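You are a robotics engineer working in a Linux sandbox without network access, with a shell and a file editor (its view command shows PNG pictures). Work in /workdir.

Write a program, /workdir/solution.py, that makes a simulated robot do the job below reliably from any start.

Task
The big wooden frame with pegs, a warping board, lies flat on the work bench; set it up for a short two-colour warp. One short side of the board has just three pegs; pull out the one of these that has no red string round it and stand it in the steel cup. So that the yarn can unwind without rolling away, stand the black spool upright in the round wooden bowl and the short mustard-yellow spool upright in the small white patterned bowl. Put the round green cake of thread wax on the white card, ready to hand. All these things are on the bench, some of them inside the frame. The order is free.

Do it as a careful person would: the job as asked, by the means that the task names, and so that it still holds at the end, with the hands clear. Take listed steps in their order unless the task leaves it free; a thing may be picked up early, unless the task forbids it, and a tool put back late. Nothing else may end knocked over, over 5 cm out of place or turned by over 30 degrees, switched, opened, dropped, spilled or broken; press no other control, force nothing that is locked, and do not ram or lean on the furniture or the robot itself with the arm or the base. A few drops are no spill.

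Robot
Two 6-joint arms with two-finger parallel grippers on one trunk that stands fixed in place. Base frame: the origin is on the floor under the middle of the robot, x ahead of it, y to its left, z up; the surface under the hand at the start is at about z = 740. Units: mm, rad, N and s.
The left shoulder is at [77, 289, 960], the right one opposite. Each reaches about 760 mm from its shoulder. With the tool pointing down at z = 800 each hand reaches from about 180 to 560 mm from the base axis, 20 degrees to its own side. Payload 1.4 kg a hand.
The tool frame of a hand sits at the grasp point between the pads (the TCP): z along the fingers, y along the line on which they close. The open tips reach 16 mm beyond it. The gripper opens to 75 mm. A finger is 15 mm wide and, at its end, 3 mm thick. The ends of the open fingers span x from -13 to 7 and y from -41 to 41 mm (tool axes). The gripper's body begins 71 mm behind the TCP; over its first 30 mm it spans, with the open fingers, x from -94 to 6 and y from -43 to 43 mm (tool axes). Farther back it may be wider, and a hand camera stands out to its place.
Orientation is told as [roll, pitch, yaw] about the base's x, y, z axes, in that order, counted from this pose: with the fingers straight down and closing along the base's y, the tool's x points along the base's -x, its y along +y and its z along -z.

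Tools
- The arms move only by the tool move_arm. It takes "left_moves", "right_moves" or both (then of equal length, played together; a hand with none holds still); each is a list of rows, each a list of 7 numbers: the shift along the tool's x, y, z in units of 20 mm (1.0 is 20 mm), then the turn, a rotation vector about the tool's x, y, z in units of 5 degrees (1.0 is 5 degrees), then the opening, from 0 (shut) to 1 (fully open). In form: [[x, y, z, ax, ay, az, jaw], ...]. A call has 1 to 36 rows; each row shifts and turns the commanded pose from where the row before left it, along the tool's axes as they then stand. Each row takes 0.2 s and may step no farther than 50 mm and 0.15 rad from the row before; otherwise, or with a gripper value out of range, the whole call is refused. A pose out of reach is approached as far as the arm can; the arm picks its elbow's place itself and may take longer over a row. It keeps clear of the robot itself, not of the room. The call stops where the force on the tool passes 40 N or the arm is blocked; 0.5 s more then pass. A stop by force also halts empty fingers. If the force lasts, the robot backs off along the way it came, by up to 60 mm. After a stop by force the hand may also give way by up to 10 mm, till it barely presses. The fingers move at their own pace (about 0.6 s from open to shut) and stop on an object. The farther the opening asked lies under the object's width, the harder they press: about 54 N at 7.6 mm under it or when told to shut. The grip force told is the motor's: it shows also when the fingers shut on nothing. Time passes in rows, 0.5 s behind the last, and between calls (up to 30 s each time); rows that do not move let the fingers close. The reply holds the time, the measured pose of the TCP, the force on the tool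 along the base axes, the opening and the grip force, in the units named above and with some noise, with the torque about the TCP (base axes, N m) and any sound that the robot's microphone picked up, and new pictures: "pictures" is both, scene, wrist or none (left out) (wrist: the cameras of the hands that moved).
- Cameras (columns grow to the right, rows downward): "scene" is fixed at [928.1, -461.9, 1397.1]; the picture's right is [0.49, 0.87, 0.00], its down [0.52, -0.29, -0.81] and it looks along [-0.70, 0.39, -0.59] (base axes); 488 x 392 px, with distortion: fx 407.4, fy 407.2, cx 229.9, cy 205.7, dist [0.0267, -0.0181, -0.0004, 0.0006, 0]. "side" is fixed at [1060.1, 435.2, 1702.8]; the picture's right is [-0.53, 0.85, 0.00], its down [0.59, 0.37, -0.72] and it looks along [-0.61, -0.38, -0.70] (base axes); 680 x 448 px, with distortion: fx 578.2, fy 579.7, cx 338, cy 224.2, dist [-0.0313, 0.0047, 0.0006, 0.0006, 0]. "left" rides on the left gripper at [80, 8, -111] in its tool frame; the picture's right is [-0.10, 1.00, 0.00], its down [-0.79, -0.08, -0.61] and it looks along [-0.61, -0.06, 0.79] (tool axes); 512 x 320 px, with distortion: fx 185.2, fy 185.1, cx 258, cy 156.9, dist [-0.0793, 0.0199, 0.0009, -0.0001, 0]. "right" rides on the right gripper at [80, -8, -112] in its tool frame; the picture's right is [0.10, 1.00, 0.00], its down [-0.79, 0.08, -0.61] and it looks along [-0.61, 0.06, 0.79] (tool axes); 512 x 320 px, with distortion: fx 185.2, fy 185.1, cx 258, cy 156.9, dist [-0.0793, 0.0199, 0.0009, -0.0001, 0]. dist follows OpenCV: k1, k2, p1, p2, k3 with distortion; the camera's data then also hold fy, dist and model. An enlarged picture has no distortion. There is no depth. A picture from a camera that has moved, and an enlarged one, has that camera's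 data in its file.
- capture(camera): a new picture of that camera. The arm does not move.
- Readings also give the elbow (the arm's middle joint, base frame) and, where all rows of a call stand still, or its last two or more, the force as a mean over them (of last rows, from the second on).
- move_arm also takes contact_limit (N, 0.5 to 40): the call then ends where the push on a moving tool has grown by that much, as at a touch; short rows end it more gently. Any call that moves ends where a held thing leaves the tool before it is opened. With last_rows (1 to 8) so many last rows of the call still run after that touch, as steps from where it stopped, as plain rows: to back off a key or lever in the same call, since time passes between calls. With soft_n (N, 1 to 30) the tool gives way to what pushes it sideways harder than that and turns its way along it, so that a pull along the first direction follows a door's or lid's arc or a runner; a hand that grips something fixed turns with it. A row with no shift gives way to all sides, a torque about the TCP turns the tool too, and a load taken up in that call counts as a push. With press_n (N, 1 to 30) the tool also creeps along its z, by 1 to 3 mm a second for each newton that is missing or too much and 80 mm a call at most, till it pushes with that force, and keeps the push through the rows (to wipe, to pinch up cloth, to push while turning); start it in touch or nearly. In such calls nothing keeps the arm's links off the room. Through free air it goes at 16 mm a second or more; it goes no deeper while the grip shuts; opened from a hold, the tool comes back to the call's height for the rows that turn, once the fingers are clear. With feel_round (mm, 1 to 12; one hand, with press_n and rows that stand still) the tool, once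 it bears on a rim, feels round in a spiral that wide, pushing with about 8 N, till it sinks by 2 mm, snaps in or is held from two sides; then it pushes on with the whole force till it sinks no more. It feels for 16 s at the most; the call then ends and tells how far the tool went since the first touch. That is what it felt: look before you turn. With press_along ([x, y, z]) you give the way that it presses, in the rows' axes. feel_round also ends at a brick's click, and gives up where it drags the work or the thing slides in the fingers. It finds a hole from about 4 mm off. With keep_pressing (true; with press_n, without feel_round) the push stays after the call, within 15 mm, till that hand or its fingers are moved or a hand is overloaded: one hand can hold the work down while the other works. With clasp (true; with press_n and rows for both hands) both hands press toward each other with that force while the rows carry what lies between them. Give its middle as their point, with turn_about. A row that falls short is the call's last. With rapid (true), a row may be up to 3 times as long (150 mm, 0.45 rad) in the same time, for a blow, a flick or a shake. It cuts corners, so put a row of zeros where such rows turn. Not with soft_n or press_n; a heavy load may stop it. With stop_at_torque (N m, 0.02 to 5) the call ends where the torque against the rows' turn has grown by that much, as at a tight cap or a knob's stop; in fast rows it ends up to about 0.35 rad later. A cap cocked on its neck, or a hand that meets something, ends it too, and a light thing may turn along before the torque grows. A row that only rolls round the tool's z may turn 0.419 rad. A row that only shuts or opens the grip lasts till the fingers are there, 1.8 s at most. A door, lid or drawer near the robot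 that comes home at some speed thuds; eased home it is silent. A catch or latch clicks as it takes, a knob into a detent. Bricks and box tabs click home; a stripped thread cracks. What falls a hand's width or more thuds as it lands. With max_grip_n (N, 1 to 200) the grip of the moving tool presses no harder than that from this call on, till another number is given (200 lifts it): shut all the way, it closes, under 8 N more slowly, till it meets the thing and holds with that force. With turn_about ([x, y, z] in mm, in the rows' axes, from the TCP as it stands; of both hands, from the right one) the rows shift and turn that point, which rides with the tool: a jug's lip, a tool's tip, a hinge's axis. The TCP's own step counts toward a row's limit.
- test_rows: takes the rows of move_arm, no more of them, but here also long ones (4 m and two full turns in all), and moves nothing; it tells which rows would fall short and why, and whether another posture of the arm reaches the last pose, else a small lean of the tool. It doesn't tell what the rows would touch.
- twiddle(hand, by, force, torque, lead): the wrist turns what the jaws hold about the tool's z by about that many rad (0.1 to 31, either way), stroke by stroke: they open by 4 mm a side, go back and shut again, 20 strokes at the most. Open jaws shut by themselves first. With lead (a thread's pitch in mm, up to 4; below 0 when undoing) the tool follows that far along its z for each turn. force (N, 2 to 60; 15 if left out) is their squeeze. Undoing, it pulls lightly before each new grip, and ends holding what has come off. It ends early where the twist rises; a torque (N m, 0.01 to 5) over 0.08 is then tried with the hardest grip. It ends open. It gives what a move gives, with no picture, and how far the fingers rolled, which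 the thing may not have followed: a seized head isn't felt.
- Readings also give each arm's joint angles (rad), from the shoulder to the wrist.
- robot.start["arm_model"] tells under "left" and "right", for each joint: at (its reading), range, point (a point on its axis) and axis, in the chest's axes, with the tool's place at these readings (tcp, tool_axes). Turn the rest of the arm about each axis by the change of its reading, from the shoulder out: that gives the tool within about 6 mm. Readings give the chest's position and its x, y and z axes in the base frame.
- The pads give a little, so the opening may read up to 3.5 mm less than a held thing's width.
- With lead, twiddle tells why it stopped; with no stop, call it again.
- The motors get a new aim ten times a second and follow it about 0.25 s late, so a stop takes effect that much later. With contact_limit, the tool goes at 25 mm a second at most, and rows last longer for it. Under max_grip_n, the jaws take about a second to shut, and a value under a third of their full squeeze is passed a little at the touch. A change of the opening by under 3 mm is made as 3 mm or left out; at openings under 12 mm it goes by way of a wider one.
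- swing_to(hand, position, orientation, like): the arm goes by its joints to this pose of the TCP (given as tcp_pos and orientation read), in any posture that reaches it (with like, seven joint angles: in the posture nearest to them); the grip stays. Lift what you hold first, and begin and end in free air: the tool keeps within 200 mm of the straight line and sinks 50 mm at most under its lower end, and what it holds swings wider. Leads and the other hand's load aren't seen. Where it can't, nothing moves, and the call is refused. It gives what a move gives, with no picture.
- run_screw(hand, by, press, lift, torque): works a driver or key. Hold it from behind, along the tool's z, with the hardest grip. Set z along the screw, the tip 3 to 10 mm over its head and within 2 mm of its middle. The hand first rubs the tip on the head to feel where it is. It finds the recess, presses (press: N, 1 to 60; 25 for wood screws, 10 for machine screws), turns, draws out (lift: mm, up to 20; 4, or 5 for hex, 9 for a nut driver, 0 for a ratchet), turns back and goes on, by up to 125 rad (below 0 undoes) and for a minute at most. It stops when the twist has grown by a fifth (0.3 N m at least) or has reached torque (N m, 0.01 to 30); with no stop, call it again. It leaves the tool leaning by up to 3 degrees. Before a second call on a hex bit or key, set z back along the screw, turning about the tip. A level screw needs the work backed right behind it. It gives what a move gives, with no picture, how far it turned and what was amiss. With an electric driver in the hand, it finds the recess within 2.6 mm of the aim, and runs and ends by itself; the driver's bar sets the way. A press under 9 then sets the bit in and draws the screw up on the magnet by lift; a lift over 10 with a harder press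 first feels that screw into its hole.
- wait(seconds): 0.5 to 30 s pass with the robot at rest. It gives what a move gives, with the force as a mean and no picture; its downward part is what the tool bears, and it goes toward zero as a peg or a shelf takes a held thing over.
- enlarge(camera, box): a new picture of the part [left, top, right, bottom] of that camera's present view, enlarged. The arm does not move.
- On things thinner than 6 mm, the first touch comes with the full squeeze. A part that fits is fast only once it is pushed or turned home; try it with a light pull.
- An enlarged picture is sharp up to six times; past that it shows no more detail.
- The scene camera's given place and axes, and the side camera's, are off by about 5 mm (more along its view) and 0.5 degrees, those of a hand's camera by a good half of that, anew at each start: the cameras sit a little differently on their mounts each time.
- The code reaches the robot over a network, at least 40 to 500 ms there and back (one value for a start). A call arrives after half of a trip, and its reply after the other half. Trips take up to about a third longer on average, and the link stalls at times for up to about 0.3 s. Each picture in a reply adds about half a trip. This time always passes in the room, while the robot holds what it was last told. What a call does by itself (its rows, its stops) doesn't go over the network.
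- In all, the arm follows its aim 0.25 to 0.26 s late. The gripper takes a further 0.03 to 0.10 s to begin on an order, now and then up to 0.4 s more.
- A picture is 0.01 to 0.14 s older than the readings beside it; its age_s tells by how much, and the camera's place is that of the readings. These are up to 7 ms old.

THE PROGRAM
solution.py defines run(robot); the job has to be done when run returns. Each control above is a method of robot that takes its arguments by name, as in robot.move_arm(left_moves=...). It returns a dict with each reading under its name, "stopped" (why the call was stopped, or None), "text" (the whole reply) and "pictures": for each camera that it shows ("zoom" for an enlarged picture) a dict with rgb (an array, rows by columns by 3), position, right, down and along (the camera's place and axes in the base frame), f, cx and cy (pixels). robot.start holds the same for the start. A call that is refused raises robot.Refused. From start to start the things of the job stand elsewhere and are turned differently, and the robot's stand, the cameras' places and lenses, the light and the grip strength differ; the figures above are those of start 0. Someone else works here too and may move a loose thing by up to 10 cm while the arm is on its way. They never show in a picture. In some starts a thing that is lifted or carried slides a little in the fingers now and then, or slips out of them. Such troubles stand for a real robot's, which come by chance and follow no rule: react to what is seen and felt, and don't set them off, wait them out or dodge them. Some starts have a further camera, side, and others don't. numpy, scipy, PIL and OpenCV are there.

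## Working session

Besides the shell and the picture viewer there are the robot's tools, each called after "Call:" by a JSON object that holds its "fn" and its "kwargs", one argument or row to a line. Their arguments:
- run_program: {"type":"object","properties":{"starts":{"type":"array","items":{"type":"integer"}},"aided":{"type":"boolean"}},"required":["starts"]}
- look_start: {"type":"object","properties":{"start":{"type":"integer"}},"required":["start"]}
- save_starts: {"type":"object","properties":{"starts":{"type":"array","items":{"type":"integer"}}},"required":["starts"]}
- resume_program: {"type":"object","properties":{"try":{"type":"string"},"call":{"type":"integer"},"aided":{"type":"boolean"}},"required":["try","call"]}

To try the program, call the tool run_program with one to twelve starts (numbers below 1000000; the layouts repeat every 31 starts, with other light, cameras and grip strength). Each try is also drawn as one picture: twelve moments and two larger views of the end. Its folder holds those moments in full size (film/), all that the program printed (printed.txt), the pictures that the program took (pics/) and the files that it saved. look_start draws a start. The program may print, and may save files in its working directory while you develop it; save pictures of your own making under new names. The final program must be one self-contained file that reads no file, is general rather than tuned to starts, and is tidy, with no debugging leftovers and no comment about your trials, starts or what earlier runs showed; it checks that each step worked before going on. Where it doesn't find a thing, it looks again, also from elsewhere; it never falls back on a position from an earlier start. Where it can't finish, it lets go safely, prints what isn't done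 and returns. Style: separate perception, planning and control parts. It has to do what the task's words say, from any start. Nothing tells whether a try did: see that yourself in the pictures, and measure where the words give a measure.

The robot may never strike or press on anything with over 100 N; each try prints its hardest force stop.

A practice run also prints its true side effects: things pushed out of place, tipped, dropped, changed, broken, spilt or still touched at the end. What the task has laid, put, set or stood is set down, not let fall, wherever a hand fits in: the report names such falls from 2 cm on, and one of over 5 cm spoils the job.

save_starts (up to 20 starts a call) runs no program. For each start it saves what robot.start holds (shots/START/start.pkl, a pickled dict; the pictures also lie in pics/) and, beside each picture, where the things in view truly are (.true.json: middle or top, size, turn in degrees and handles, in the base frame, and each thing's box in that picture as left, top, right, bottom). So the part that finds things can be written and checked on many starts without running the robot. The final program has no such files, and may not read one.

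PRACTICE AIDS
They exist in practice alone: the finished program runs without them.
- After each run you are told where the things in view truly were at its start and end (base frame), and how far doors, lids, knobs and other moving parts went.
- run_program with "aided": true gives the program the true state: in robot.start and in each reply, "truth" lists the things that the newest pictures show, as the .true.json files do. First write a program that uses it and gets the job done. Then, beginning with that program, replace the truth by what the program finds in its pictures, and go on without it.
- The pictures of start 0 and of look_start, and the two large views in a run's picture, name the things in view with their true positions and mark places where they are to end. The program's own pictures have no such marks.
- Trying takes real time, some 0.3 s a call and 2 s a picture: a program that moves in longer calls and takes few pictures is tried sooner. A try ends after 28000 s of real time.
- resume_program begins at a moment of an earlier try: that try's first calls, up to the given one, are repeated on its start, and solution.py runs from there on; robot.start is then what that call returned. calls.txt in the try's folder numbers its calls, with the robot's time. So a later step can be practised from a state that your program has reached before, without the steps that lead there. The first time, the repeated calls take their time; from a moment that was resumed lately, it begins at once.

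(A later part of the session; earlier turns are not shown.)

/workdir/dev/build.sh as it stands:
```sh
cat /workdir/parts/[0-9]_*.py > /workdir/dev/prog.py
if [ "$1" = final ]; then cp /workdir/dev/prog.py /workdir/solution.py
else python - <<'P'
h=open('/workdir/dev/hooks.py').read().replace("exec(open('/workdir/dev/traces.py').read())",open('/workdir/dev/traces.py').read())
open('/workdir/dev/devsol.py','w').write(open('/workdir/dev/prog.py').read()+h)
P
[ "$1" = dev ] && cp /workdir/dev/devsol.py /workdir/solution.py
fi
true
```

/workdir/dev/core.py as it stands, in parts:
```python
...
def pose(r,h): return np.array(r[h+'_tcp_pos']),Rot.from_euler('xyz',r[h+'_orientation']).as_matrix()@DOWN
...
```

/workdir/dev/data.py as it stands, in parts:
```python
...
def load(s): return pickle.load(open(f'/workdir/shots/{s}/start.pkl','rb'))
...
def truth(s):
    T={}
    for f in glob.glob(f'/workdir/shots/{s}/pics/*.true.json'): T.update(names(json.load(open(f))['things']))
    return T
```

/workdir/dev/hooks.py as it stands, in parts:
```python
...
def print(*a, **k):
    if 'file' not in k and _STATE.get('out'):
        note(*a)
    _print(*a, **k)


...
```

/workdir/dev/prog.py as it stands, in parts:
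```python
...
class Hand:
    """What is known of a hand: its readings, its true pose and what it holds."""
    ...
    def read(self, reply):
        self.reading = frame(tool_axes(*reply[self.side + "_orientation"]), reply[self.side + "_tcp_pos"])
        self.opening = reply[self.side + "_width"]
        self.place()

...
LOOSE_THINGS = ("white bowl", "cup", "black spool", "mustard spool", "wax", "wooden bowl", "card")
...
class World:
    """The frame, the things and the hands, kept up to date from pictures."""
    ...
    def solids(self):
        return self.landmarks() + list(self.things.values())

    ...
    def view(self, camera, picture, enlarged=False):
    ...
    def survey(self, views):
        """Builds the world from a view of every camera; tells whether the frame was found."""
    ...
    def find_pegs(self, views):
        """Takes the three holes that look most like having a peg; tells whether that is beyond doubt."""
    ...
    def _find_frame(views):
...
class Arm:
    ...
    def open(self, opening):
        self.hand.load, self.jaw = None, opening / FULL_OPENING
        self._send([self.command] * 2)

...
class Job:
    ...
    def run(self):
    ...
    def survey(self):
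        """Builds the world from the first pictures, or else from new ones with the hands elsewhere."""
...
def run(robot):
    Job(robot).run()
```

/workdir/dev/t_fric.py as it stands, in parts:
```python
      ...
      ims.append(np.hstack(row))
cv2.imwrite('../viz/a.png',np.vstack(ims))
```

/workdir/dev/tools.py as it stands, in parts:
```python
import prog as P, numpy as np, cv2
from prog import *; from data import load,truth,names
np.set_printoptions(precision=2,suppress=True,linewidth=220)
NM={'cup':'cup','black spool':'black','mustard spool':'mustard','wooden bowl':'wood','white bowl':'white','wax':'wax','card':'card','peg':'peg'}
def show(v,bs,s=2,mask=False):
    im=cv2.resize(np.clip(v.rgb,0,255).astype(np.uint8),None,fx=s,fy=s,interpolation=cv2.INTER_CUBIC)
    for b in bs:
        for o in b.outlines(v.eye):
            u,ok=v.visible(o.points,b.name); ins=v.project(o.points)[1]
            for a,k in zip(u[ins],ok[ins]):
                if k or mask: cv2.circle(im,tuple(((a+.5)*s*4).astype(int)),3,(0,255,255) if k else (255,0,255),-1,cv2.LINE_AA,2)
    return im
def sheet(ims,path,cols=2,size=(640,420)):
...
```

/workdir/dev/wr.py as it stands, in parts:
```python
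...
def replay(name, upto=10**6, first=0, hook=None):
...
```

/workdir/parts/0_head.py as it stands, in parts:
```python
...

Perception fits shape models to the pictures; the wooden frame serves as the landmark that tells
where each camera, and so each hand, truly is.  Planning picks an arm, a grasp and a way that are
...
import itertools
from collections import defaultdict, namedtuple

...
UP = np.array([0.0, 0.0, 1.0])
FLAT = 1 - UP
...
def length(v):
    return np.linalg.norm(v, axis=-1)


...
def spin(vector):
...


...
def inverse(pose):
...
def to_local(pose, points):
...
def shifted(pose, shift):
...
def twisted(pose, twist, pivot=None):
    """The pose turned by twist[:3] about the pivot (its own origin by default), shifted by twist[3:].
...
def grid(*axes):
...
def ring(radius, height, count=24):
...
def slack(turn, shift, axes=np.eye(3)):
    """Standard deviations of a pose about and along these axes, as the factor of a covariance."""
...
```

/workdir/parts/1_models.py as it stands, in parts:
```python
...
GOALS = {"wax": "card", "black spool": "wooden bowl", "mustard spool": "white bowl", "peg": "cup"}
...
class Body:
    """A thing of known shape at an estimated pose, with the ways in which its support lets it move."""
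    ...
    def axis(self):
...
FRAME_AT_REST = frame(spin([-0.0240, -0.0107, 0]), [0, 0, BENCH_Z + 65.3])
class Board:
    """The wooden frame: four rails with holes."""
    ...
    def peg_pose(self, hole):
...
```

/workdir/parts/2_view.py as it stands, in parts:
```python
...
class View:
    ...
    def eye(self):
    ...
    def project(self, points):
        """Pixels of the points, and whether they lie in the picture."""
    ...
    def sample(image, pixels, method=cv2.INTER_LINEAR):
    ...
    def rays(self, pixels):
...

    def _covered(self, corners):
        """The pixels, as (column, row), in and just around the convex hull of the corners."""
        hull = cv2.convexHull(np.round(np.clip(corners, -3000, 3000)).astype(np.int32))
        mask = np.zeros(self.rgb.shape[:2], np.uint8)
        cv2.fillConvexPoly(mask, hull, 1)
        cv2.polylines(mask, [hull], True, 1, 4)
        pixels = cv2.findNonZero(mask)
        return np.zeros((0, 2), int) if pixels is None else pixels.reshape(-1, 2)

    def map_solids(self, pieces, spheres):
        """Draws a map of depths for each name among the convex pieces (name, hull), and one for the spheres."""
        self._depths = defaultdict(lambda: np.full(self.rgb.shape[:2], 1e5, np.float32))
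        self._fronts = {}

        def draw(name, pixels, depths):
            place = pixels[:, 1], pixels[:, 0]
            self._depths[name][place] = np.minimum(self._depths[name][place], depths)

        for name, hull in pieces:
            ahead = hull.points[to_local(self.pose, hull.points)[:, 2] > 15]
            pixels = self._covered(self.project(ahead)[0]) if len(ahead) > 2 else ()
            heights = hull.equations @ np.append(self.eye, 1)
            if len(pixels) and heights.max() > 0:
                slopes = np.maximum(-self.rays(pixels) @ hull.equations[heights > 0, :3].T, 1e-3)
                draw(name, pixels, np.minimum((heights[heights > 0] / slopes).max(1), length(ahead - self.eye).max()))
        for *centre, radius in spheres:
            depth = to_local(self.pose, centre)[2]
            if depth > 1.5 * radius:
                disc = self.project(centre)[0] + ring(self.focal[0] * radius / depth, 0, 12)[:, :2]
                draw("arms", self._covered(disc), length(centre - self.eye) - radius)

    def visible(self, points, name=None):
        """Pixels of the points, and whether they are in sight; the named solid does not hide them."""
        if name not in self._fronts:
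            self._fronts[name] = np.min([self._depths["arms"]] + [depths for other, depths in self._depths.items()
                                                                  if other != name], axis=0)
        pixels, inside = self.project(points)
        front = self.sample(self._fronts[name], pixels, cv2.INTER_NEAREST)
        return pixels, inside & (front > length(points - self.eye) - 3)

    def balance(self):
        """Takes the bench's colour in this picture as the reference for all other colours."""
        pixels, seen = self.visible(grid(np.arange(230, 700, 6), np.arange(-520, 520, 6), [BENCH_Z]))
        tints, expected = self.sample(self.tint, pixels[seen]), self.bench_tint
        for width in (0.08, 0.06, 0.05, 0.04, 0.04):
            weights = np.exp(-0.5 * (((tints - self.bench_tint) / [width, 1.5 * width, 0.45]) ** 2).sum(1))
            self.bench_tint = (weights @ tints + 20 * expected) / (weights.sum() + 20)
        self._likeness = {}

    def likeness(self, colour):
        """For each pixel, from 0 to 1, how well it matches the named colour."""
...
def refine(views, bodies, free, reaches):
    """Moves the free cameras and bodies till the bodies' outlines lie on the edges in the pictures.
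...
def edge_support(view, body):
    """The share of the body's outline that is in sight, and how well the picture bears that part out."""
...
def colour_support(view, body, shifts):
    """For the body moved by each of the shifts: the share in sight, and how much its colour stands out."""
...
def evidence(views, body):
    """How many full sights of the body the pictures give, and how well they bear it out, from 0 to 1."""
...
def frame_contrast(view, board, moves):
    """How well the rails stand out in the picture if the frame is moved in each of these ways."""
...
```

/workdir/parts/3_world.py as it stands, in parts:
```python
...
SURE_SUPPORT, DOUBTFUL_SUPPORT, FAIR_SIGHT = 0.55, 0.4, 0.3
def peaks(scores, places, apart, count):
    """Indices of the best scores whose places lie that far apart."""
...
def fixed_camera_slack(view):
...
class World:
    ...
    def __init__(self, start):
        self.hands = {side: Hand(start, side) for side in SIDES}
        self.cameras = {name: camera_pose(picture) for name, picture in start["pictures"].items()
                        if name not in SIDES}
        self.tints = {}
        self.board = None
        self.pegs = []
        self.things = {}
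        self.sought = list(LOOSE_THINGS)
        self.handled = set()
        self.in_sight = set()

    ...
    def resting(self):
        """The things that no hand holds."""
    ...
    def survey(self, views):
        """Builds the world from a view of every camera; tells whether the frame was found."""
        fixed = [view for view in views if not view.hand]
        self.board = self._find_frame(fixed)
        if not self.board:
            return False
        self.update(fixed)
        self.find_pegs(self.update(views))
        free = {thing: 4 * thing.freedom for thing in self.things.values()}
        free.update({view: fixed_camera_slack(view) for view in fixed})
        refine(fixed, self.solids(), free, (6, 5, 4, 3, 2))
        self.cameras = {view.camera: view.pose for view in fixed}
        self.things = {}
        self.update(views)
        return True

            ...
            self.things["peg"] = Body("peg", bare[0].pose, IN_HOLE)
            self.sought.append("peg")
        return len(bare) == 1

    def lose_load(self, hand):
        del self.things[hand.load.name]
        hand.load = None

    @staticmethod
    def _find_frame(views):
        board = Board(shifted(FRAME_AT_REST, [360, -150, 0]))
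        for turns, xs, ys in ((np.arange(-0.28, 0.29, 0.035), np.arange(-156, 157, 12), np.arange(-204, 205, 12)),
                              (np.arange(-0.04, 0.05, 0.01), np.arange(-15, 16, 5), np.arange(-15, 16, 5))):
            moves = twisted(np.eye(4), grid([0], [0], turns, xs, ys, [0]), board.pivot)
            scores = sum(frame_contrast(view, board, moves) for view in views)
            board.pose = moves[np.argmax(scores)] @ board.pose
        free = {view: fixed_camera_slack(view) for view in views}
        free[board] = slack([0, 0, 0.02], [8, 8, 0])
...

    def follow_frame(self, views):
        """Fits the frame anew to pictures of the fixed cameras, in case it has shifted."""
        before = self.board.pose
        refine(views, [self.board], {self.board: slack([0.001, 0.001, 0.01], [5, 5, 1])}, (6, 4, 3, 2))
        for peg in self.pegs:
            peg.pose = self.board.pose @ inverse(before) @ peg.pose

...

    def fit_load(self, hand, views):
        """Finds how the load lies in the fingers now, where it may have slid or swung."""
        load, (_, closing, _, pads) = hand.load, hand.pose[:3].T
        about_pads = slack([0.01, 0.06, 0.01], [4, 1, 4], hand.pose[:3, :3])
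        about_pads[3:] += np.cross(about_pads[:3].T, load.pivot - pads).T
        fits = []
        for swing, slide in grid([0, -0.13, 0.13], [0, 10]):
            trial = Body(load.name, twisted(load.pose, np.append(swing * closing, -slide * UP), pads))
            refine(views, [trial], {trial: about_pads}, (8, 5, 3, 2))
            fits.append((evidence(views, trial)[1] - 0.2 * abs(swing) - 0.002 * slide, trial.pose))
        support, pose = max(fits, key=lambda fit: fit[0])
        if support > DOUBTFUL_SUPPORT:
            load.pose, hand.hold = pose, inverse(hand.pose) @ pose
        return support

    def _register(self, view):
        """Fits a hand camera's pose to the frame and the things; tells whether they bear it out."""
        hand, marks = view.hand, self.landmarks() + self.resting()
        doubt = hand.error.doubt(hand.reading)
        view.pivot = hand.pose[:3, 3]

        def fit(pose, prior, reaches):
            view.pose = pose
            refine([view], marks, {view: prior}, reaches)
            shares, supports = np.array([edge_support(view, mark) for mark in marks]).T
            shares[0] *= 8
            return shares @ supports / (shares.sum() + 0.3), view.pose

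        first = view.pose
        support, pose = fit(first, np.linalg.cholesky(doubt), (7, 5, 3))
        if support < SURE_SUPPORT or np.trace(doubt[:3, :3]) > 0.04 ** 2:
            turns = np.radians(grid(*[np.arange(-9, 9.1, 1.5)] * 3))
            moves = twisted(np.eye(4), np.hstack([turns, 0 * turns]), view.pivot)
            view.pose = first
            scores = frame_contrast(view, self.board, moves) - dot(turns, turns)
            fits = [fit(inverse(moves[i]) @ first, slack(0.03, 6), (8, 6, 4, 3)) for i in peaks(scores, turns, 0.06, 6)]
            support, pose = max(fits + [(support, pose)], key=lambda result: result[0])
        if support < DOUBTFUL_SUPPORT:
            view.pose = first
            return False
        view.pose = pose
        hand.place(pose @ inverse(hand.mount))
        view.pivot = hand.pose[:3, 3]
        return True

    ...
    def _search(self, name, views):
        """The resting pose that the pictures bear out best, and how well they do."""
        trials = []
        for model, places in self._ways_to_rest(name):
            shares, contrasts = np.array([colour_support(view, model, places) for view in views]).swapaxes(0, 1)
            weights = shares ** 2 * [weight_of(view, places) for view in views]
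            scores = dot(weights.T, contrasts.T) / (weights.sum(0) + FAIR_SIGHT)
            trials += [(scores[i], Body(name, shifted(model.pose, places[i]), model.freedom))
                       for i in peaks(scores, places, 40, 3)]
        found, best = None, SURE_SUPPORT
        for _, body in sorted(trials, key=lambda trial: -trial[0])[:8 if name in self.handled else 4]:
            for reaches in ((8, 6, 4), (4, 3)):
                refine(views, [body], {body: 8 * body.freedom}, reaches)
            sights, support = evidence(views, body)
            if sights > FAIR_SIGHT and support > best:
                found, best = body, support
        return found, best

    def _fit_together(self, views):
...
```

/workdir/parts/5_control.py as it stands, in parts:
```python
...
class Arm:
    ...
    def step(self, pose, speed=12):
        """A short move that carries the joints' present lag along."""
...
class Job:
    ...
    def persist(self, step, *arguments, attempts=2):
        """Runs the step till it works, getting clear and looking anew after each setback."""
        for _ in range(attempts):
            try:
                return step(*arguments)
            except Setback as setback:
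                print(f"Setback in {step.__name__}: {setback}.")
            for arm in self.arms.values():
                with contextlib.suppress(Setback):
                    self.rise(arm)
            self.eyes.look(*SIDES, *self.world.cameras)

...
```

```bash
cd /workdir/dev; uptime; free -m; ps aux --sort=-%cpu | head -5 | cut -c1-150; env | grep -i -E "thread|omp|malloc"; cat > t_prof.py <<'EOF'
import time; t=time.time()
from wr import *
import cProfile,pstats
print('import',time.time()-t)
cProfile.run("replay('010_start1',40,100)",'/tmp/p')
pstats.Stats('/tmp/p').sort_stats('tottime').print_stats(8)
EOF
time python t_prof.py | cut -c1-150
```

```text
 21:49:07 up  2:13,  0 users,  load average: 2.32, 2.13, 1.25
               total        used        free      shared  buff/cache   available
Mem:            3984         259        3817          13          63        3725
Swap:              0           0           0
USER       PID %CPU %MEM    VSZ   RSS TTY      STAT START   TIME COMMAND
root        51  4.7  0.0      0     0 ?        S    19:35   6:25 [kswapd0]
root         1  0.2  0.3  65272 13168 ?        S<Ll 19:35   0:22 /process_api --firecracker-init --addr 0.0.0.0:2024 --max-ws-buffer-size 32768 --bloc
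root       352  0.1  0.0      0     0 ?        I<   19:35   0:14 [kworker/1:1H-kblockd]
import 0.4654960632324219
Fri Dec 25 21:49:24 2026    /tmp/p

         4301832 function calls (4300900 primitive calls) in 16.836 seconds

   Ordered by: internal time
   List reduced from 794 to 8 due to restriction <8>

   ncalls  tottime  percall  cumtime  percall filename:lineno(function)
   126549    2.817    0.000    2.817    0.000 {method 'reduce' of 'numpy.ufunc' objects}
     1974    2.450    0.001    2.450    0.001 {method 'decode' of 'ImagingDecoder' objects}
    20304    2.080    0.000    3.051    0.000 /workdir/dev/devsol.py:455(project)
    12059    1.111    0.000    1.111    0.000 {findNonZero}
     3760    0.684    0.000    3.031    0.001 /workdir/dev/devsol.py:542(edges)
     6960    0.623    0.000    0.623    0.000 {undistortPoints}
      566    0.463    0.001    2.799    0.005 /workdir/dev/devsol.py:616(colour_support)
    12730    0.421    0.000    0.421    0.000 {remap}


real	0m17.425s
user	0m18.815s
sys	0m0.737s
```

```bash
cd /workdir; python - <<'EOF'
p='/workdir/parts/2_view.py'; s=open(p).read()
a=s.index('    def _covered(self, corners):'); b=s.index('    def balance(self):')
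s=s[:a]+'''    def _covered(self, corners):
        """The pixels, as (column, row), in and just around the convex hull of the corners."""
        hull = cv2.convexHull(np.round(np.clip(corners, -3000, 3000)).astype(np.int32))
        mask = cv2.polylines(np.zeros(self.rgb.shape[:2], np.uint8), [hull], True, 1, 4)
        pixels = cv2.findNonZero(cv2.fillConvexPoly(mask, hull, 1))
        return np.zeros((0, 2), int) if pixels is None else pixels.reshape(-1, 2)

    def _draw(self, name, pixels, depths):
        """Each pixel keeps the nearest depth, whose it is, and the nearest depth of any other solid."""
        label = self.labels.setdefault(name, len(self.labels) + 1)
        near, owner, other = self.depths[pixels[:, 1], pixels[:, 0]].T
        self.depths[pixels[:, 1], pixels[:, 0]] = np.column_stack([
            np.minimum(near, depths), np.where(depths < near, label, owner),
            np.where(owner == label, other, np.minimum(other, np.maximum(near, depths)))])

    def map_solids(self, pieces, spheres):
        """Draws convex pieces, given as (name, hull), and the arms' spheres into a map of depths."""
        self.labels, self.depths = {}, np.full(self.rgb.shape, 1e5, np.float32)
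        for name, hull in pieces:
            ahead = hull.points[to_local(self.pose, hull.points)[:, 2] > 15]
            pixels = self._covered(self.project(ahead)[0]) if len(ahead) > 2 else ()
            heights = hull.equations @ np.append(self.eye, 1)
            if len(pixels) and heights.max() > 0:
                slopes = np.maximum(-self.rays(pixels) @ hull.equations[heights > 0, :3].T, 1e-3)
                depths = (heights[heights > 0] / slopes).max(1)
                self._draw(name, pixels, np.minimum(depths, length(ahead - self.eye).max()))
        for *centre, radius in spheres:
            depth = to_local(self.pose, centre)[2]
            if depth > 1.5 * radius:
                disc = self.project(centre)[0] + ring(self.focal[0] * radius / depth, 0, 12)[:, :2]
                self._draw(Hand.name, self._covered(disc), length(centre - self.eye) - radius)

    def visible(self, points, name=None):
        """Pixels of the points, and whether they are in sight; the named solid does not hide them."""
        pixels, inside = self.project(points)
        near, owner, other = np.moveaxis(self.sample(self.depths, pixels, cv2.INTER_NEAREST), -1, 0)
        front = np.where(owner == self.labels.get(name, 0), other, near)
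        return pixels, inside & (front > length(points - self.eye) - 3)

'''+s[b:]
s=s.replace("self._draw(Hand.name,",'self._draw("arms",')
open(p,'w').write(s)
p='/workdir/parts/0_head.py'; s=open(p).read()
s=s.replace("defaultdict, ","")
open(p,'w').write(s)
EOF
sh dev/build.sh; cd dev; export OMP_NUM_THREADS=1; time python wr.py 010_start1 276 285 | cut -c1-200 | head -80
```

```text
[276 0s] look left  cpu 0.4  sight bla,cup,peg,whi,woo | peg [-4.82  4.93 -4.85] tilt 24/21
[282 0s] look left,right,scene,side  cpu 1.5  sight bla,car,mus,peg,wax,whi,woo | 
[285 0s] look scene,side  cpu 0.4  sight bla,car,mus,wax,whi,woo | peg [  -9.71 -652.31  -12.81] tilt 19/2
real	0m40.125s
user	0m39.899s
sys	0m0.383s
```

View /workdir/viz/a.png

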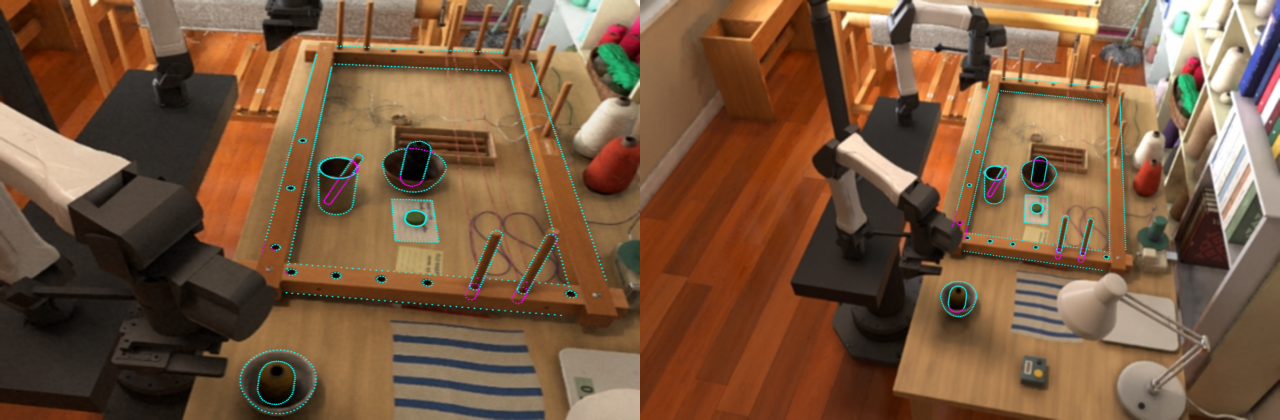

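```bash
cd /workdir/dev; export OMP_NUM_THREADS=1; cat > t_x.py <<'EOF'
from wr import *
import pickle
W,V,Z,L=replay('010_start1',285,999)
pickle.dump((W,V),open('/tmp/w.pkl','wb'))
EOF
python t_x.py; cat > t_y.py <<'EOF'
from wr import *
import pickle
W,V=pickle.load(open('/tmp/w.pkl','rb'))
v=V[0]
im=show(v,W.solids(),5,True)[550:1100,1100:1900]
d=cv2.resize(cv2.applyColorMap(np.clip((v.depths[...,0]-850)/300*255,0,255).astype(np.uint8),cv2.COLORMAP_JET),None,fx=5,fy=5,interpolation=0)[550:1100,1100:1900]
cv2.imwrite('../viz/a.png',np.hstack([im,d])[...,::-1])
for n,b in W.things.items(): print(n,[(np.round(edge_support(v,b),2),np.round(colour_support(v,b,np.zeros((1,3))),2).ravel()) for v in V],np.round(evidence(V,b),2))
EOF
python t_y.py
```

```text
white bowl [(array([1.  , 0.81]), array([0.5 , 0.19])), (array([1.  , 0.65]), array([0.5 , 0.41]))] [1.68 0.6 ]
cup [(array([0.86, 0.5 ]), array([0.78, 0.25])), (array([0.85, 0.46]), array([0.78, 0.17]))] [0.99 0.43]
black spool [(array([0.75, 0.85]), array([0.54, 0.77])), (array([0.75, 0.96]), array([0.58, 0.69]))] [0.69 0.95]
mustard spool [(array([1. , 0.7]), array([0.62, 0.36])), (array([0.75, 0.8 ]), array([0.54, 0.38]))] [1.39 0.67]
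wax [(array([1., 1.]), array([1.  , 0.82])), (array([1., 1.]), array([1.  , 0.76]))] [1.32 1.  ]
wooden bowl [(array([0.84, 0.84]), array([0.56, 0.38])), (array([0.83, 0.85]), array([0.56, 0.56]))] [0.83 0.8 ]
card [(array([1., 1.]), array([0.83, 0.87])), (array([1., 1.]), array([0.83, 0.86]))] [1.31 1.  ]
peg [(array([0.39, 0.87]), array([0.46, 0.46])), (array([0.38, 0.98]), array([0.46, 0.76]))] [0.21 0.88]
```

View /workdir/viz/a.png

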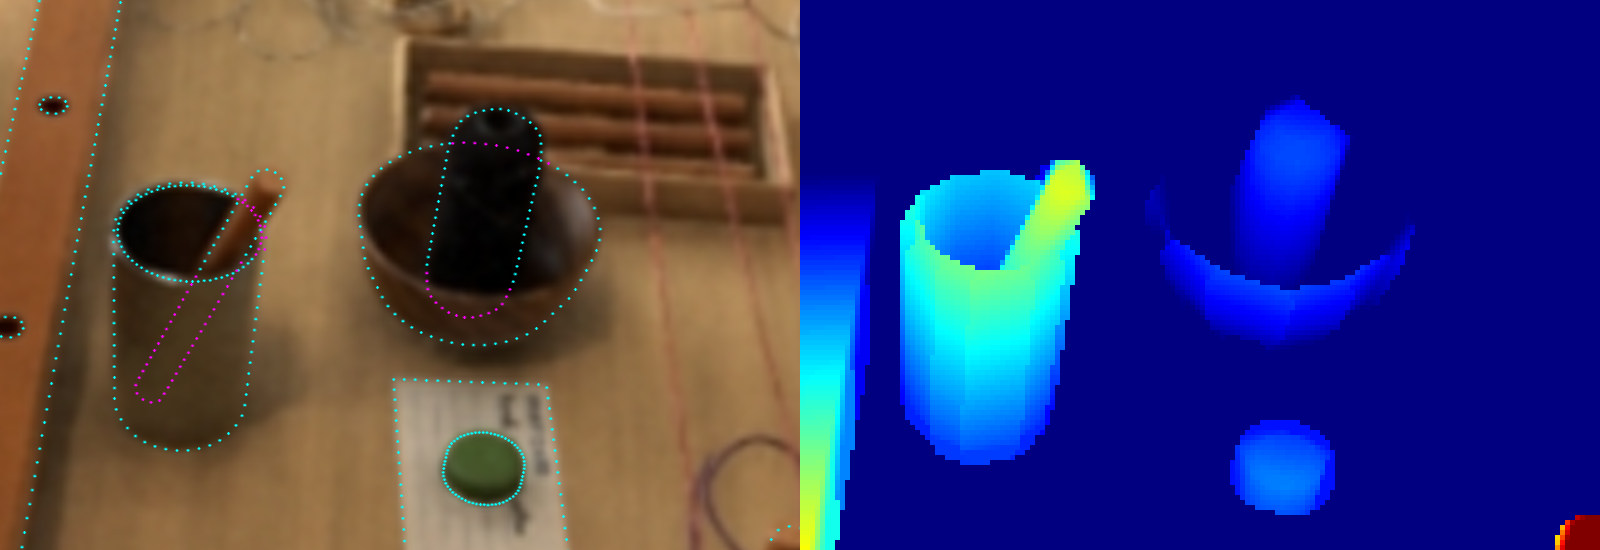

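```bash
cd /workdir/dev; export OMP_NUM_THREADS=1; cat > t_survey.py <<'EOF'
from tools import *; import sys,time
noside=len(sys.argv)>2
for s in eval(sys.argv[1]):
    d=load(s); T=truth(s); t0=time.time()
    if noside: del d['pictures']['side']
    W=World(d); V=[W.view(c,p) for c,p in d['pictures'].items()]; ok=W.survey(V); t1=time.time()
    if not W.board: print(s,'NO FRAME'); continue
    off=Body('peg',W.board.peg_pose(1)).middle-T['peg']['centre']; yaw=np.arctan2(W.board.pose[1,0],W.board.pose[0,0])+np.radians(.15)
    o=''; F=[v for v in V if not v.hand]
    for n in LOOSE_THINGS:
        b=W.things.get(n); t=T.get(NM[n])
        if not b: o+=f' | {n} MISSING'; continue
        e=length(((b.foot-off-T['peg']['centre'])@spin(yaw*UP)+T['peg']['centre']-t['centre'])[:2]) if t else -1
        o+=' | %s %s%d/%d'%(n[:2],'BAD%.0f '%e if e>5 else '',100*evidence(V,b)[1],100*evidence(F,b)[1])
    print(s,'t%.0f'%(t1-t0),'fr',*[int(100*edge_support(v,W.board)[1]) for v in V],'pegs',*[int(round(to_local(W.board.pose,p.foot)[0]/69)) for p in W.pegs],int(W.find_pegs(V)),o,flush=True)
sheet([show(v,W.solids(),2,True) for v in V],'../viz/a.png')
EOF
python t_survey.py "range(31)" > /tmp/a.txt & python t_survey.py "range(31)" n > /tmp/b.txt; wait; cat /tmp/a.txt; echo; cat /tmp/b.txt
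```

```text
0 t10 fr 87 73 90 90 pegs 1 4 5 1  | wh 94/95 | cu 84/89 | bl 98/97 | mu 97/97 | wa 98/98 | wo 81/81 | ca 99/100
1 t9 fr 85 72 85 76 pegs 1 4 5 1  | wh 86/86 | cu 79/79 | bl 99/99 | mu 85/73 | wa 95/95 | wo 86/86 | ca 99/100
2 t9 fr 73 70 82 89 pegs 1 4 5 1  | wh 93/94 | cu 84/86 | bl 96/95 | mu 96/94 | wa 97/97 | wo 80/79 | ca 99/99
3 t9 fr 85 75 91 94 pegs 1 4 5 1  | wh 97/98 | cu 82/82 | bl 97/96 | mu 96/97 | wa 98/98 | wo 78/77 | ca 99/100
4 t9 fr 88 72 89 84 pegs 1 4 5 1  | wh 95/98 | cu 82/83 | bl 96/95 | mu 94/96 | wa 99/99 | wo 75/73 | ca 99/100
5 t10 fr 77 73 79 90 pegs 1 4 5 1  | wh 95/96 | cu 78/81 | bl 97/97 | mu 97/98 | wa 97/97 | wo 87/88 | ca 99/100
6 t9 fr 78 67 64 76 pegs 1 4 5 1  | wh 89/92 | cu 82/87 | bl 96/96 | mu 94/92 | wa 95/94 | wo 81/81 | ca 99/100
7 t10 fr 71 48 77 87 pegs 1 4 5 1  | wh 92/92 | cu 82/84 | bl 96/97 | mu 93/93 | wa 99/99 | wo 82/81 | ca 99/100
8 t10 fr 81 69 76 88 pegs 1 4 5 1  | wh 93/96 | cu 82/81 | bl 98/97 | mu 96/97 | wa 97/96 | wo 77/75 | ca 100/100
9 t10 fr 79 71 84 85 pegs 1 4 5 1  | wh 96/98 | cu 80/79 | bl 98/98 | mu 95/94 | wa 100/100 | wo 85/85 | ca 99/100
10 t10 fr 82 74 85 74 pegs 1 4 5 1  | wh 95/96 | cu 80/85 | bl 99/98 | mu 97/96 | wa 96/96 | wo 80/78 | ca 99/100
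11 t10 fr 84 74 86 89 pegs 1 4 5 1  | wh 93/92 | cu 82/85 | bl 96/94 | mu 97/97 | wa 99/99 | wo 82/82 | ca 99/99
12 t10 fr 76 67 83 93 pegs 1 4 5 1  | wh 95/97 | cu 73/71 | bl 96/96 | mu 93/93 | wa 99/98 | wo 82/85 | ca 98/97
13 t10 fr 91 64 76 81 pegs 1 4 5 1  | wh 85/92 | cu 80/84 | bl 98/98 | mu 93/92 | wa 98/98 | wo 86/85 | ca 99/100
14 t11 fr 85 81 91 84 pegs 1 4 5 1  | wh 94/92 | cu 83/84 | bl 97/97 | mu 97/97 | wa 98/98 | wo 80/79 | ca 99/100
15 t10 fr 75 82 87 89 pegs 1 4 5 1  | wh 97/97 | cu 87/87 | bl 98/98 | mu 96/95 | wa 99/99 | wo 84/88 | ca 99/99
16 t10 fr 81 62 78 79 pegs 1 4 5 1  | wh 87/85 | cu 85/87 | bl 96/93 | mu 96/93 | wa 97/97 | wo 90/92 | ca 99/99
17 t10 fr 91 79 88 86 pegs 1 4 5 1  | wh 95/97 | cu 85/86 | bl 98/98 | mu 95/94 | wa 99/99 | wo 85/88 | ca 99/100
18 t10 fr 88 73 93 87 pegs 1 4 5 1  | wh 94/94 | cu 80/81 | bl 98/98 | mu 96/96 | wa 96/96 | wo 87/87 | ca 99/100
19 t9 fr 91 74 78 86 pegs 1 4 5 1  | wh 94/94 | cu 84/87 | bl 98/98 | mu 97/97 | wa 97/97 | wo 83/82 | ca 99/100
20 t9 fr 81 80 86 88 pegs 1 4 5 1  | wh 91/91 | cu 82/84 | bl 99/99 | mu 96/96 | wa 99/99 | wo 76/75 | ca 99/100
21 t9 fr 85 73 87 85 pegs 1 4 5 1  | wh 96/95 | cu 83/85 | bl 99/99 | mu 94/96 | wa 97/97 | wo 87/88 | ca 99/100
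22 t9 fr 84 68 85 78 pegs 1 4 5 1  | wh 92/94 | cu 77/81 | bl 96/97 | mu 97/97 | wa 97/97 | wo 78/79 | ca 99/100
23 t9 fr 67 79 89 70 pegs 1 4 5 1  | wh 97/98 | cu 82/84 | bl 97/96 | mu 98/98 | wa 97/97 | wo 77/78 | ca 99/100
24 t9 fr 73 76 91 85 pegs 1 4 5 1  | wh 95/95 | cu 85/84 | bl 95/95 | mu 96/96 | wa 97/97 | wo 85/83 | ca 99/100
25 t9 fr 83 81 87 91 pegs 1 4 5 1  | wh 90/89 | cu 81/78 | bl 98/98 | mu 89/95 | wa 100/100 | wo 85/87 | ca 100/100
26 t9 fr 69 50 84 81 pegs 1 4 5 1  | wh 92/95 | cu 86/89 | bl 91/94 | mu 93/94 | wa 98/97 | wo 74/73 | ca 99/98
27 t9 fr 82 77 83 86 pegs 1 4 5 1  | wh 93/95 | cu 82/83 | bl 97/99 | mu 96/97 | wa 99/99 | wo 86/86 | ca 99/100
28 t9 fr 57 71 91 84 pegs 1 4 5 1  | wh 94/93 | cu 82/84 | bl 94/92 | mu 97/95 | wa 95/94 | wo 74/74 | ca 99/98
29 t9 fr 81 77 87 86 pegs 1 4 5 1  | wh 92/94 | cu 82/83 | bl 97/96 | mu 92/97 | wa 98/99 | wo 80/77 | ca 99/100
30 t9 fr 82 57 89 82 pegs 1 4 5 1  | wh 96/97 | cu 85/89 | bl 94/91 | mu 95/95 | wa 99/99 | wo 77/78 | ca 99/100

0 t6 fr 87 72 91 pegs 1 4 5 1  | wh 93/96 | cu 81/87 | bl 98/97 | mu 97/97 | wa 97/97 | wo 78/74 | ca 99/100
1 t6 fr 85 71 87 pegs 1 4 5 1  | wh 85/85 | cu 78/79 | bl 100/100 | mu 85/68 | wa 93/91 | wo 85/85 | ca 99/100
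2 t6 fr 72 70 83 pegs 1 4 5 1  | wh 92/94 | cu 85/89 | bl 95/91 | mu 95/91 | wa 95/95 | wo 82/82 | ca 99/99
3 t6 fr 84 77 91 pegs 1 4 5 1  | wh 96/96 | cu 81/83 | bl 99/99 | mu 97/99 | wa 99/98 | wo 79/77 | ca 99/100
4 t6 fr 89 72 90 pegs 1 4 5 1  | wh 93/96 | cu 82/83 | bl 96/95 | mu 94/96 | wa 98/98 | wo 70/65 | ca 99/100
5 t6 fr 78 73 77 pegs 1 4 5 1  | wh 93/94 | cu 76/80 | bl 98/97 | mu 96/96 | wa 96/95 | wo 84/85 | ca 99/100
6 t6 fr 78 65 67 pegs 1 4 5 1  | wh 87/92 | cu 80/88 | bl 96/96 | mu 95/92 | wa 98/99 | wo 83/85 | ca 99/100
7 t7 fr 71 48 78 pegs 1 4 5 1  | wh 92/91 | cu 80/81 | bl 97/100 | mu 93/92 | wa 99/99 | wo 83/82 | ca 99/100
8 t7 fr 81 69 75 pegs 1 4 5 1  | wh 92/94 | cu 81/80 | bl 99/100 | mu 96/96 | wa 96/92 | wo 72/67 | ca 100/100
9 t6 fr 82 70 83 pegs 1 4 5 1  | wh 94/98 | cu 81/79 | bl 99/99 | mu 95/94 | wa 100/100 | wo 86/87 | ca 99/100
10 t6 fr 82 73 85 pegs 1 4 5 1  | wh 94/94 | cu 77/83 | bl 99/99 | mu 98/96 | wa 93/91 | wo 77/70 | ca 99/100
11 t6 fr 85 74 85 pegs 1 4 5 1  | wh 93/91 | cu 79/83 | bl 97/95 | mu 99/100 | wa 99/100 | wo 82/83 | ca 99/100
12 t7 fr 76 68 84 pegs 1 4 5 1  | wh 93/95 | cu 65/52 | bl 96/96 | mu 93/94 | wa 98/97 | wo 79/83 | ca 97/96
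13 t7 fr 92 63 76 pegs 1 4 5 1  | wh 85/98 | cu 79/86 | bl 97/98 | mu 97/97 | wa 99/100 | wo 86/84 | ca 98/100
14 t7 fr 86 82 91 pegs 1 4 5 1  | wh 94/89 | cu 83/84 | bl 98/99 | mu 97/98 | wa 98/96 | wo 79/76 | ca 99/100
15 t7 fr 73 79 87 pegs 1 5 6 0  | wh 97/97 | cu 84/82 | bl 97/96 | mu 95/93 | wa 99/99 | wo 77/83 | ca 98/98
16 t7 fr 81 61 79 pegs 1 4 5 1  | wh 84/75 | cu 83/86 | bl 97/94 | mu 96/93 | wa 97/93 | wo 86/87 | ca 99/98
17 t7 fr 91 80 89 pegs 1 4 5 1  | wh 95/97 | cu 84/85 | bl 100/100 | mu 96/95 | wa 98/97 | wo 84/88 | ca 99/100
18 t7 fr 88 73 92 pegs 1 4 5 1  | wh 93/93 | cu 80/83 | bl 98/96 | mu 96/96 | wa 95/94 | wo 84/83 | ca 99/100
19 t7 fr 91 75 78 pegs 1 4 5 1  | wh 95/95 | cu 83/90 | bl 99/99 | mu 99/99 | wa 93/94 | wo 81/79 | ca 99/100
20 t7 fr 84 79 87 pegs 1 4 5 1  | wh 89/89 | cu 81/84 | bl 99/99 | mu 97/97 | wa 99/99 | wo 78/78 | ca 99/100
21 t7 fr 85 74 87 pegs 1 4 5 1  | wh 96/94 | cu 82/85 | bl 99/100 | mu 94/95 | wa 96/96 | wo 86/88 | ca 99/100
22 t7 fr 85 70 85 pegs 1 4 5 1  | wh 90/94 | cu 77/74 | bl 97/98 | mu 97/97 | wa 96/95 | wo 74/76 | ca 99/100
23 t7 fr 68 79 89 pegs 1 4 5 1  | wh 98/100 | cu 81/79 | bl 98/99 | mu 99/100 | wa 96/95 | wo 76/79 | ca 100/100
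24 t7 fr 73 74 91 pegs 1 4 5 1  | wh 97/98 | cu 86/86 | bl 95/95 | mu 97/97 | wa 99/100 | wo 88/86 | ca 99/100
25 t7 fr 83 82 87 pegs 1 4 5 1  | wh 89/87 | cu 80/73 | bl 98/100 | mu 88/95 | wa 100/100 | wo 80/82 | ca 100/100
26 t7 fr 69 52 83 pegs 1 4 5 1  | wh 90/94 | cu 85/91 | bl 91/96 | mu 92/91 | wa 97/95 | wo 75/75 | ca 98/97
27 t6 fr 82 76 82 pegs 1 4 5 1  | wh 92/93 | cu 81/85 | bl 95/98 | mu 95/96 | wa 99/99 | wo 83/83 | ca 99/100
28 NO FRAME
29 t6 fr 79 77 87 pegs 1 4 5 1  | wh 89/90 | cu 78/77 | bl 99/100 | mu 93/98 | wa 97/100 | wo 82/78 | ca 99/100
30 t6 fr 84 59 89 pegs 1 4 5 1  | wh 94/95 | cu 84/91 | bl 98/97 | mu 95/97 | wa 98/98 | wo 70/69 | ca 98/100
```

```bash
cd /workdir/dev; export OMP_NUM_THREADS=1; cat > t_x.py <<'EOF'
from tools import *
P.DOUBTFUL_SUPPORT=0.1
ims=[]
for s in (28,15):
    d=load(s); del d['pictures']['side']
    W=World(d); V=[W.view(c,p) for c,p in d['pictures'].items()]
    b=W._find_frame(V[:1]); print(edge_support(V[0],b), b.pose[:3,3], truth(s)['peg']['centre'],V[0].bench_tint)
    ims+=[show(V[0],[b],2,True), cv2.cvtColor((255*V[0].likeness('beech')).astype(np.uint8),cv2.COLOR_GRAY2RGB)]
sheet(ims,'../viz/a.png',size=(730,588))
EOF
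python t_x.py
```

```text
(0.4783950617283951, 0.3897092342376709) [ 407.26 -144.26  805.3 ] [430.0, -144.0, 863.0] [ 0.33 -0.49  4.76]
(0.470679012345679, 0.6335732340812683) [ 408.02 -197.    805.3 ] [480.0, -194.0, 863.0] [ 0.29 -0.47  4.7 ]
```

View /workdir/viz/a.png

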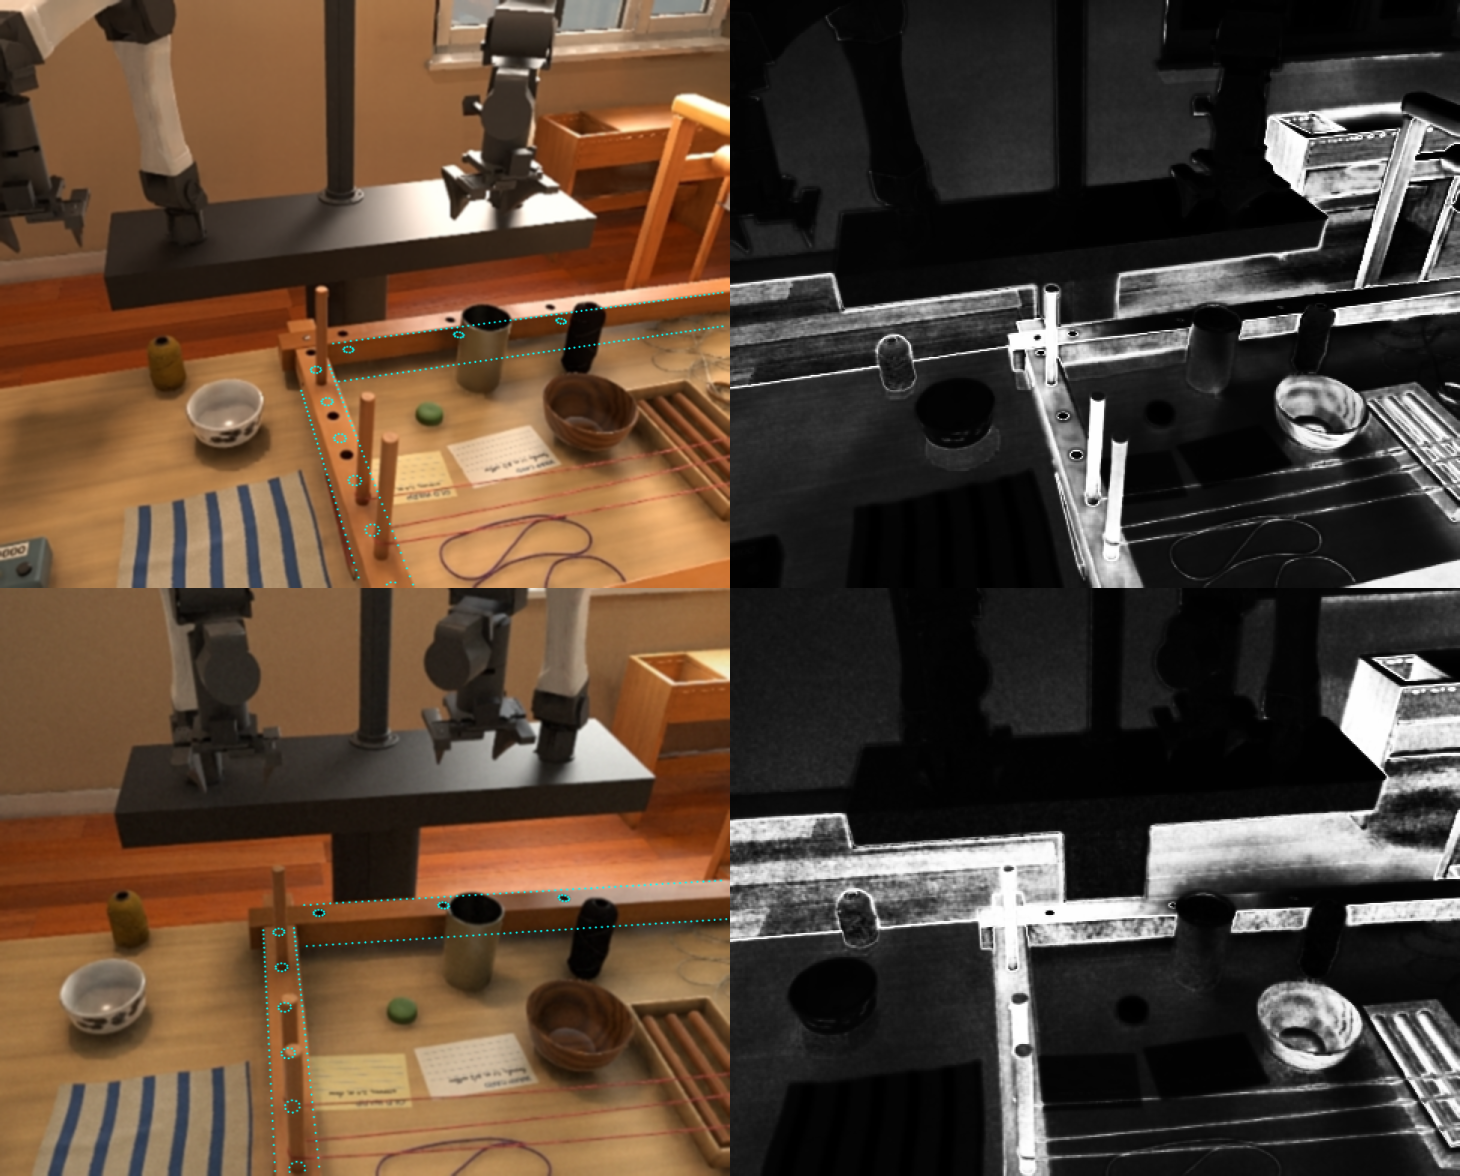

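```bash
cd /workdir; python - <<'EOF'
p='/workdir/parts/3_world.py'; s=open(p).read()
a=s.index('    @staticmethod\n    def _find_frame'); b=s.index('    def follow_frame')
s=s[:a]+'''    def _find_frame(self, views):
        """Fits the frame, and the cameras to it, from each of the places where its colour stands out most."""
        board = Board(shifted(FRAME_AT_REST, [360, -150, 0]))
        twists = grid([0], [0], np.arange(-0.28, 0.29, 0.035), np.arange(-156, 157, 12), np.arange(-204, 205, 12), [0])
        moves = twisted(np.eye(4), twists, board.pivot)
        scores = sum(frame_contrast(view, board, moves) for view in views)
        fits = []
        for pose in moves[peaks(scores, twists * [0, 0, 400, 1, 1, 0], 20, 24)] @ board.pose:
            board.pose = pose
            for view in views:
                view.pose = self.cameras[view.camera]
            free = {view: fixed_camera_slack(view) for view in views}
            refine(views, [board], {board: slack([0, 0, 0.03], [12, 12, 0]), **free}, (8, 7, 6, 5, 4, 3, 2))
            support = np.mean([edge_support(view, board)[1] for view in views])
            fits.append((support, [item.pose for item in (board, *views)]))
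        support, poses = max(fits, key=lambda fit: fit[0])
        for item, pose in zip((board, *views), poses):
            item.pose = pose
        return board if support > DOUBTFUL_SUPPORT else None

'''+s[b:]
# load fit
a=s.index('    def fit_load('); b=s.index('    def _register(')
s=s[:a]+'''    def fit_load(self, hand, views):
        """Finds how the load lies in the fingers now; whether it has swung takes more than one view to tell."""
        load, (_, closing, _, pads) = hand.load, hand.pose[:3].T
        swings = [0, -0.13, 0.13] if len(views) > 1 else [0]
        about_pads = slack([0.01, 0.015 * len(swings), 0.01], [3, 1, 3], hand.pose[:3, :3])
        about_pads[3:] += np.cross(about_pads[:3].T, load.pivot - pads).T
        fits = []
        for swing, slide in grid(swings, [0, 10]):
            trial = Body(load.name, twisted(load.pose, np.append(swing * closing, -slide * UP), pads))
            refine(views, [trial], {trial: about_pads}, (8, 5, 3, 2))
            fits.append((evidence(views, trial)[1] - 0.5 * abs(swing) - 0.005 * slide, trial.pose))
        support, pose = max(fits, key=lambda fit: fit[0])
        if support > DOUBTFUL_SUPPORT:
            load.pose, hand.hold = pose, inverse(hand.pose) @ pose
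        return support

'''+s[b:]
s=s.replace('''            if sights > FAIR_SIGHT and support > best:
                found, best = body, support
        return found, best
''','''            if sights > FAIR_SIGHT and support > best and not self._explained_otherwise(views, body, support):
                found, best = body, support
        return found, best

    def _explained_otherwise(self, views, body, support):
        """Whether what looks like the body is another thing, or a look-alike that lay there from the start."""
        for other in self.resting():
            names = {body.name, other.name}
            if len(names) == 2 and "card" not in names and names not in map(set, GOALS.items()):
                if length((body.middle - other.middle) * FLAT) < 0.7 * (body.shape.radius + other.shape.radius):
                    if evidence(views, other)[1] > support:
                        return True
        return body.axis[2] < 0.5 and evidence(self.first_views, body)[1] > support - 0.15
''')
s=s.replace('''        self.cameras = {view.camera: view.pose for view in fixed}
''','''        self.cameras, self.first_views = {view.camera: view.pose for view in fixed}, fixed
''')
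s=s.replace('''        self.tints = {}
''','''        self.tints, self.first_views = {}, []
''')
open(p,'w').write(s)
p='/workdir/parts/5_control.py'; s=open(p).read()
s=s.replace('print(f"Setback in {step.__name__}: {setback}.")','print(f"Setback: {setback}.")')
open(p,'w').write(s)
EOF
sh dev/build.sh
```

```text
(no output)
```

Call:
{"fn": "save_starts", "kwargs": {
  "starts": [200,201,202,203,204,205,206,207,208,209,210,211,212,213,214,215,216,217,218,219]
}}

```text
shots/200: start.pkl, pics/000_scene.true.json, pics/000_right.true.json, pics/000_left.true.json, pics/000_side.true.json
shots/201: start.pkl, pics/000_scene.true.json, pics/000_right.true.json, pics/000_left.true.json, pics/000_side.true.json
shots/202: start.pkl, pics/000_scene.true.json, pics/000_right.true.json, pics/000_left.true.json, pics/000_side.true.json
shots/203: start.pkl, pics/000_scene.true.json, pics/000_right.true.json, pics/000_left.true.json, pics/000_side.true.json
shots/204: start.pkl, pics/000_scene.true.json, pics/000_right.true.json, pics/000_left.true.json, pics/000_side.true.json
shots/205: start.pkl, pics/000_scene.true.json, pics/000_right.true.json, pics/000_left.true.json, pics/000_side.true.json
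shots/206: start.pkl, pics/000_scene.true.json, pics/000_right.true.json, pics/000_left.true.json, pics/000_side.true.json
shots/207: start.pkl, pics/000_scene.true.json, pics/000_right.true.json, pics/000_left.true.json, pics/000_side.true.json
shots/208: start.pkl, pics/000_scene.true.json, pics/000_right.true.json, pics/000_left.true.json, pics/000_side.true.json
shots/209: start.pkl, pics/000_scene.true.json, pics/000_right.true.json, pics/000_left.true.json, pics/000_side.true.json
shots/210: start.pkl, pics/000_scene.true.json, pics/000_right.true.json, pics/000_left.true.json, pics/000_side.true.json
shots/211: start.pkl, pics/000_scene.true.json, pics/000_right.true.json, pics/000_left.true.json, pics/000_side.true.json
shots/212: start.pkl, pics/000_scene.true.json, pics/000_right.true.json, pics/000_left.true.json, pics/000_side.true.json
shots/213: start.pkl, pics/000_scene.true.json, pics/000_right.true.json, pics/000_left.true.json, pics/000_side.true.json
shots/214: start.pkl, pics/000_scene.true.json, pics/000_right.true.json, pics/000_left.true.json, pics/000_side.true.json
shots/215: start.pkl, pics/000_scene.true.json, pics/000_right.true.json, pics/000_left.true.json, pics/000_side.true.json
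shots/216: start.pkl, pics/000_scene.true.json, pics/000_right.true.json, pics/000_left.true.json, pics/000_side.true.json
shots/217: start.pkl, pics/000_scene.true.json, pics/000_right.true.json, pics/000_left.true.json, pics/000_side.true.json
shots/218: start.pkl, pics/000_scene.true.json, pics/000_right.true.json, pics/000_left.true.json, pics/000_side.true.json
shots/219: start.pkl, pics/000_scene.true.json, pics/000_right.true.json, pics/000_left.true.json, pics/000_side.true.json
```

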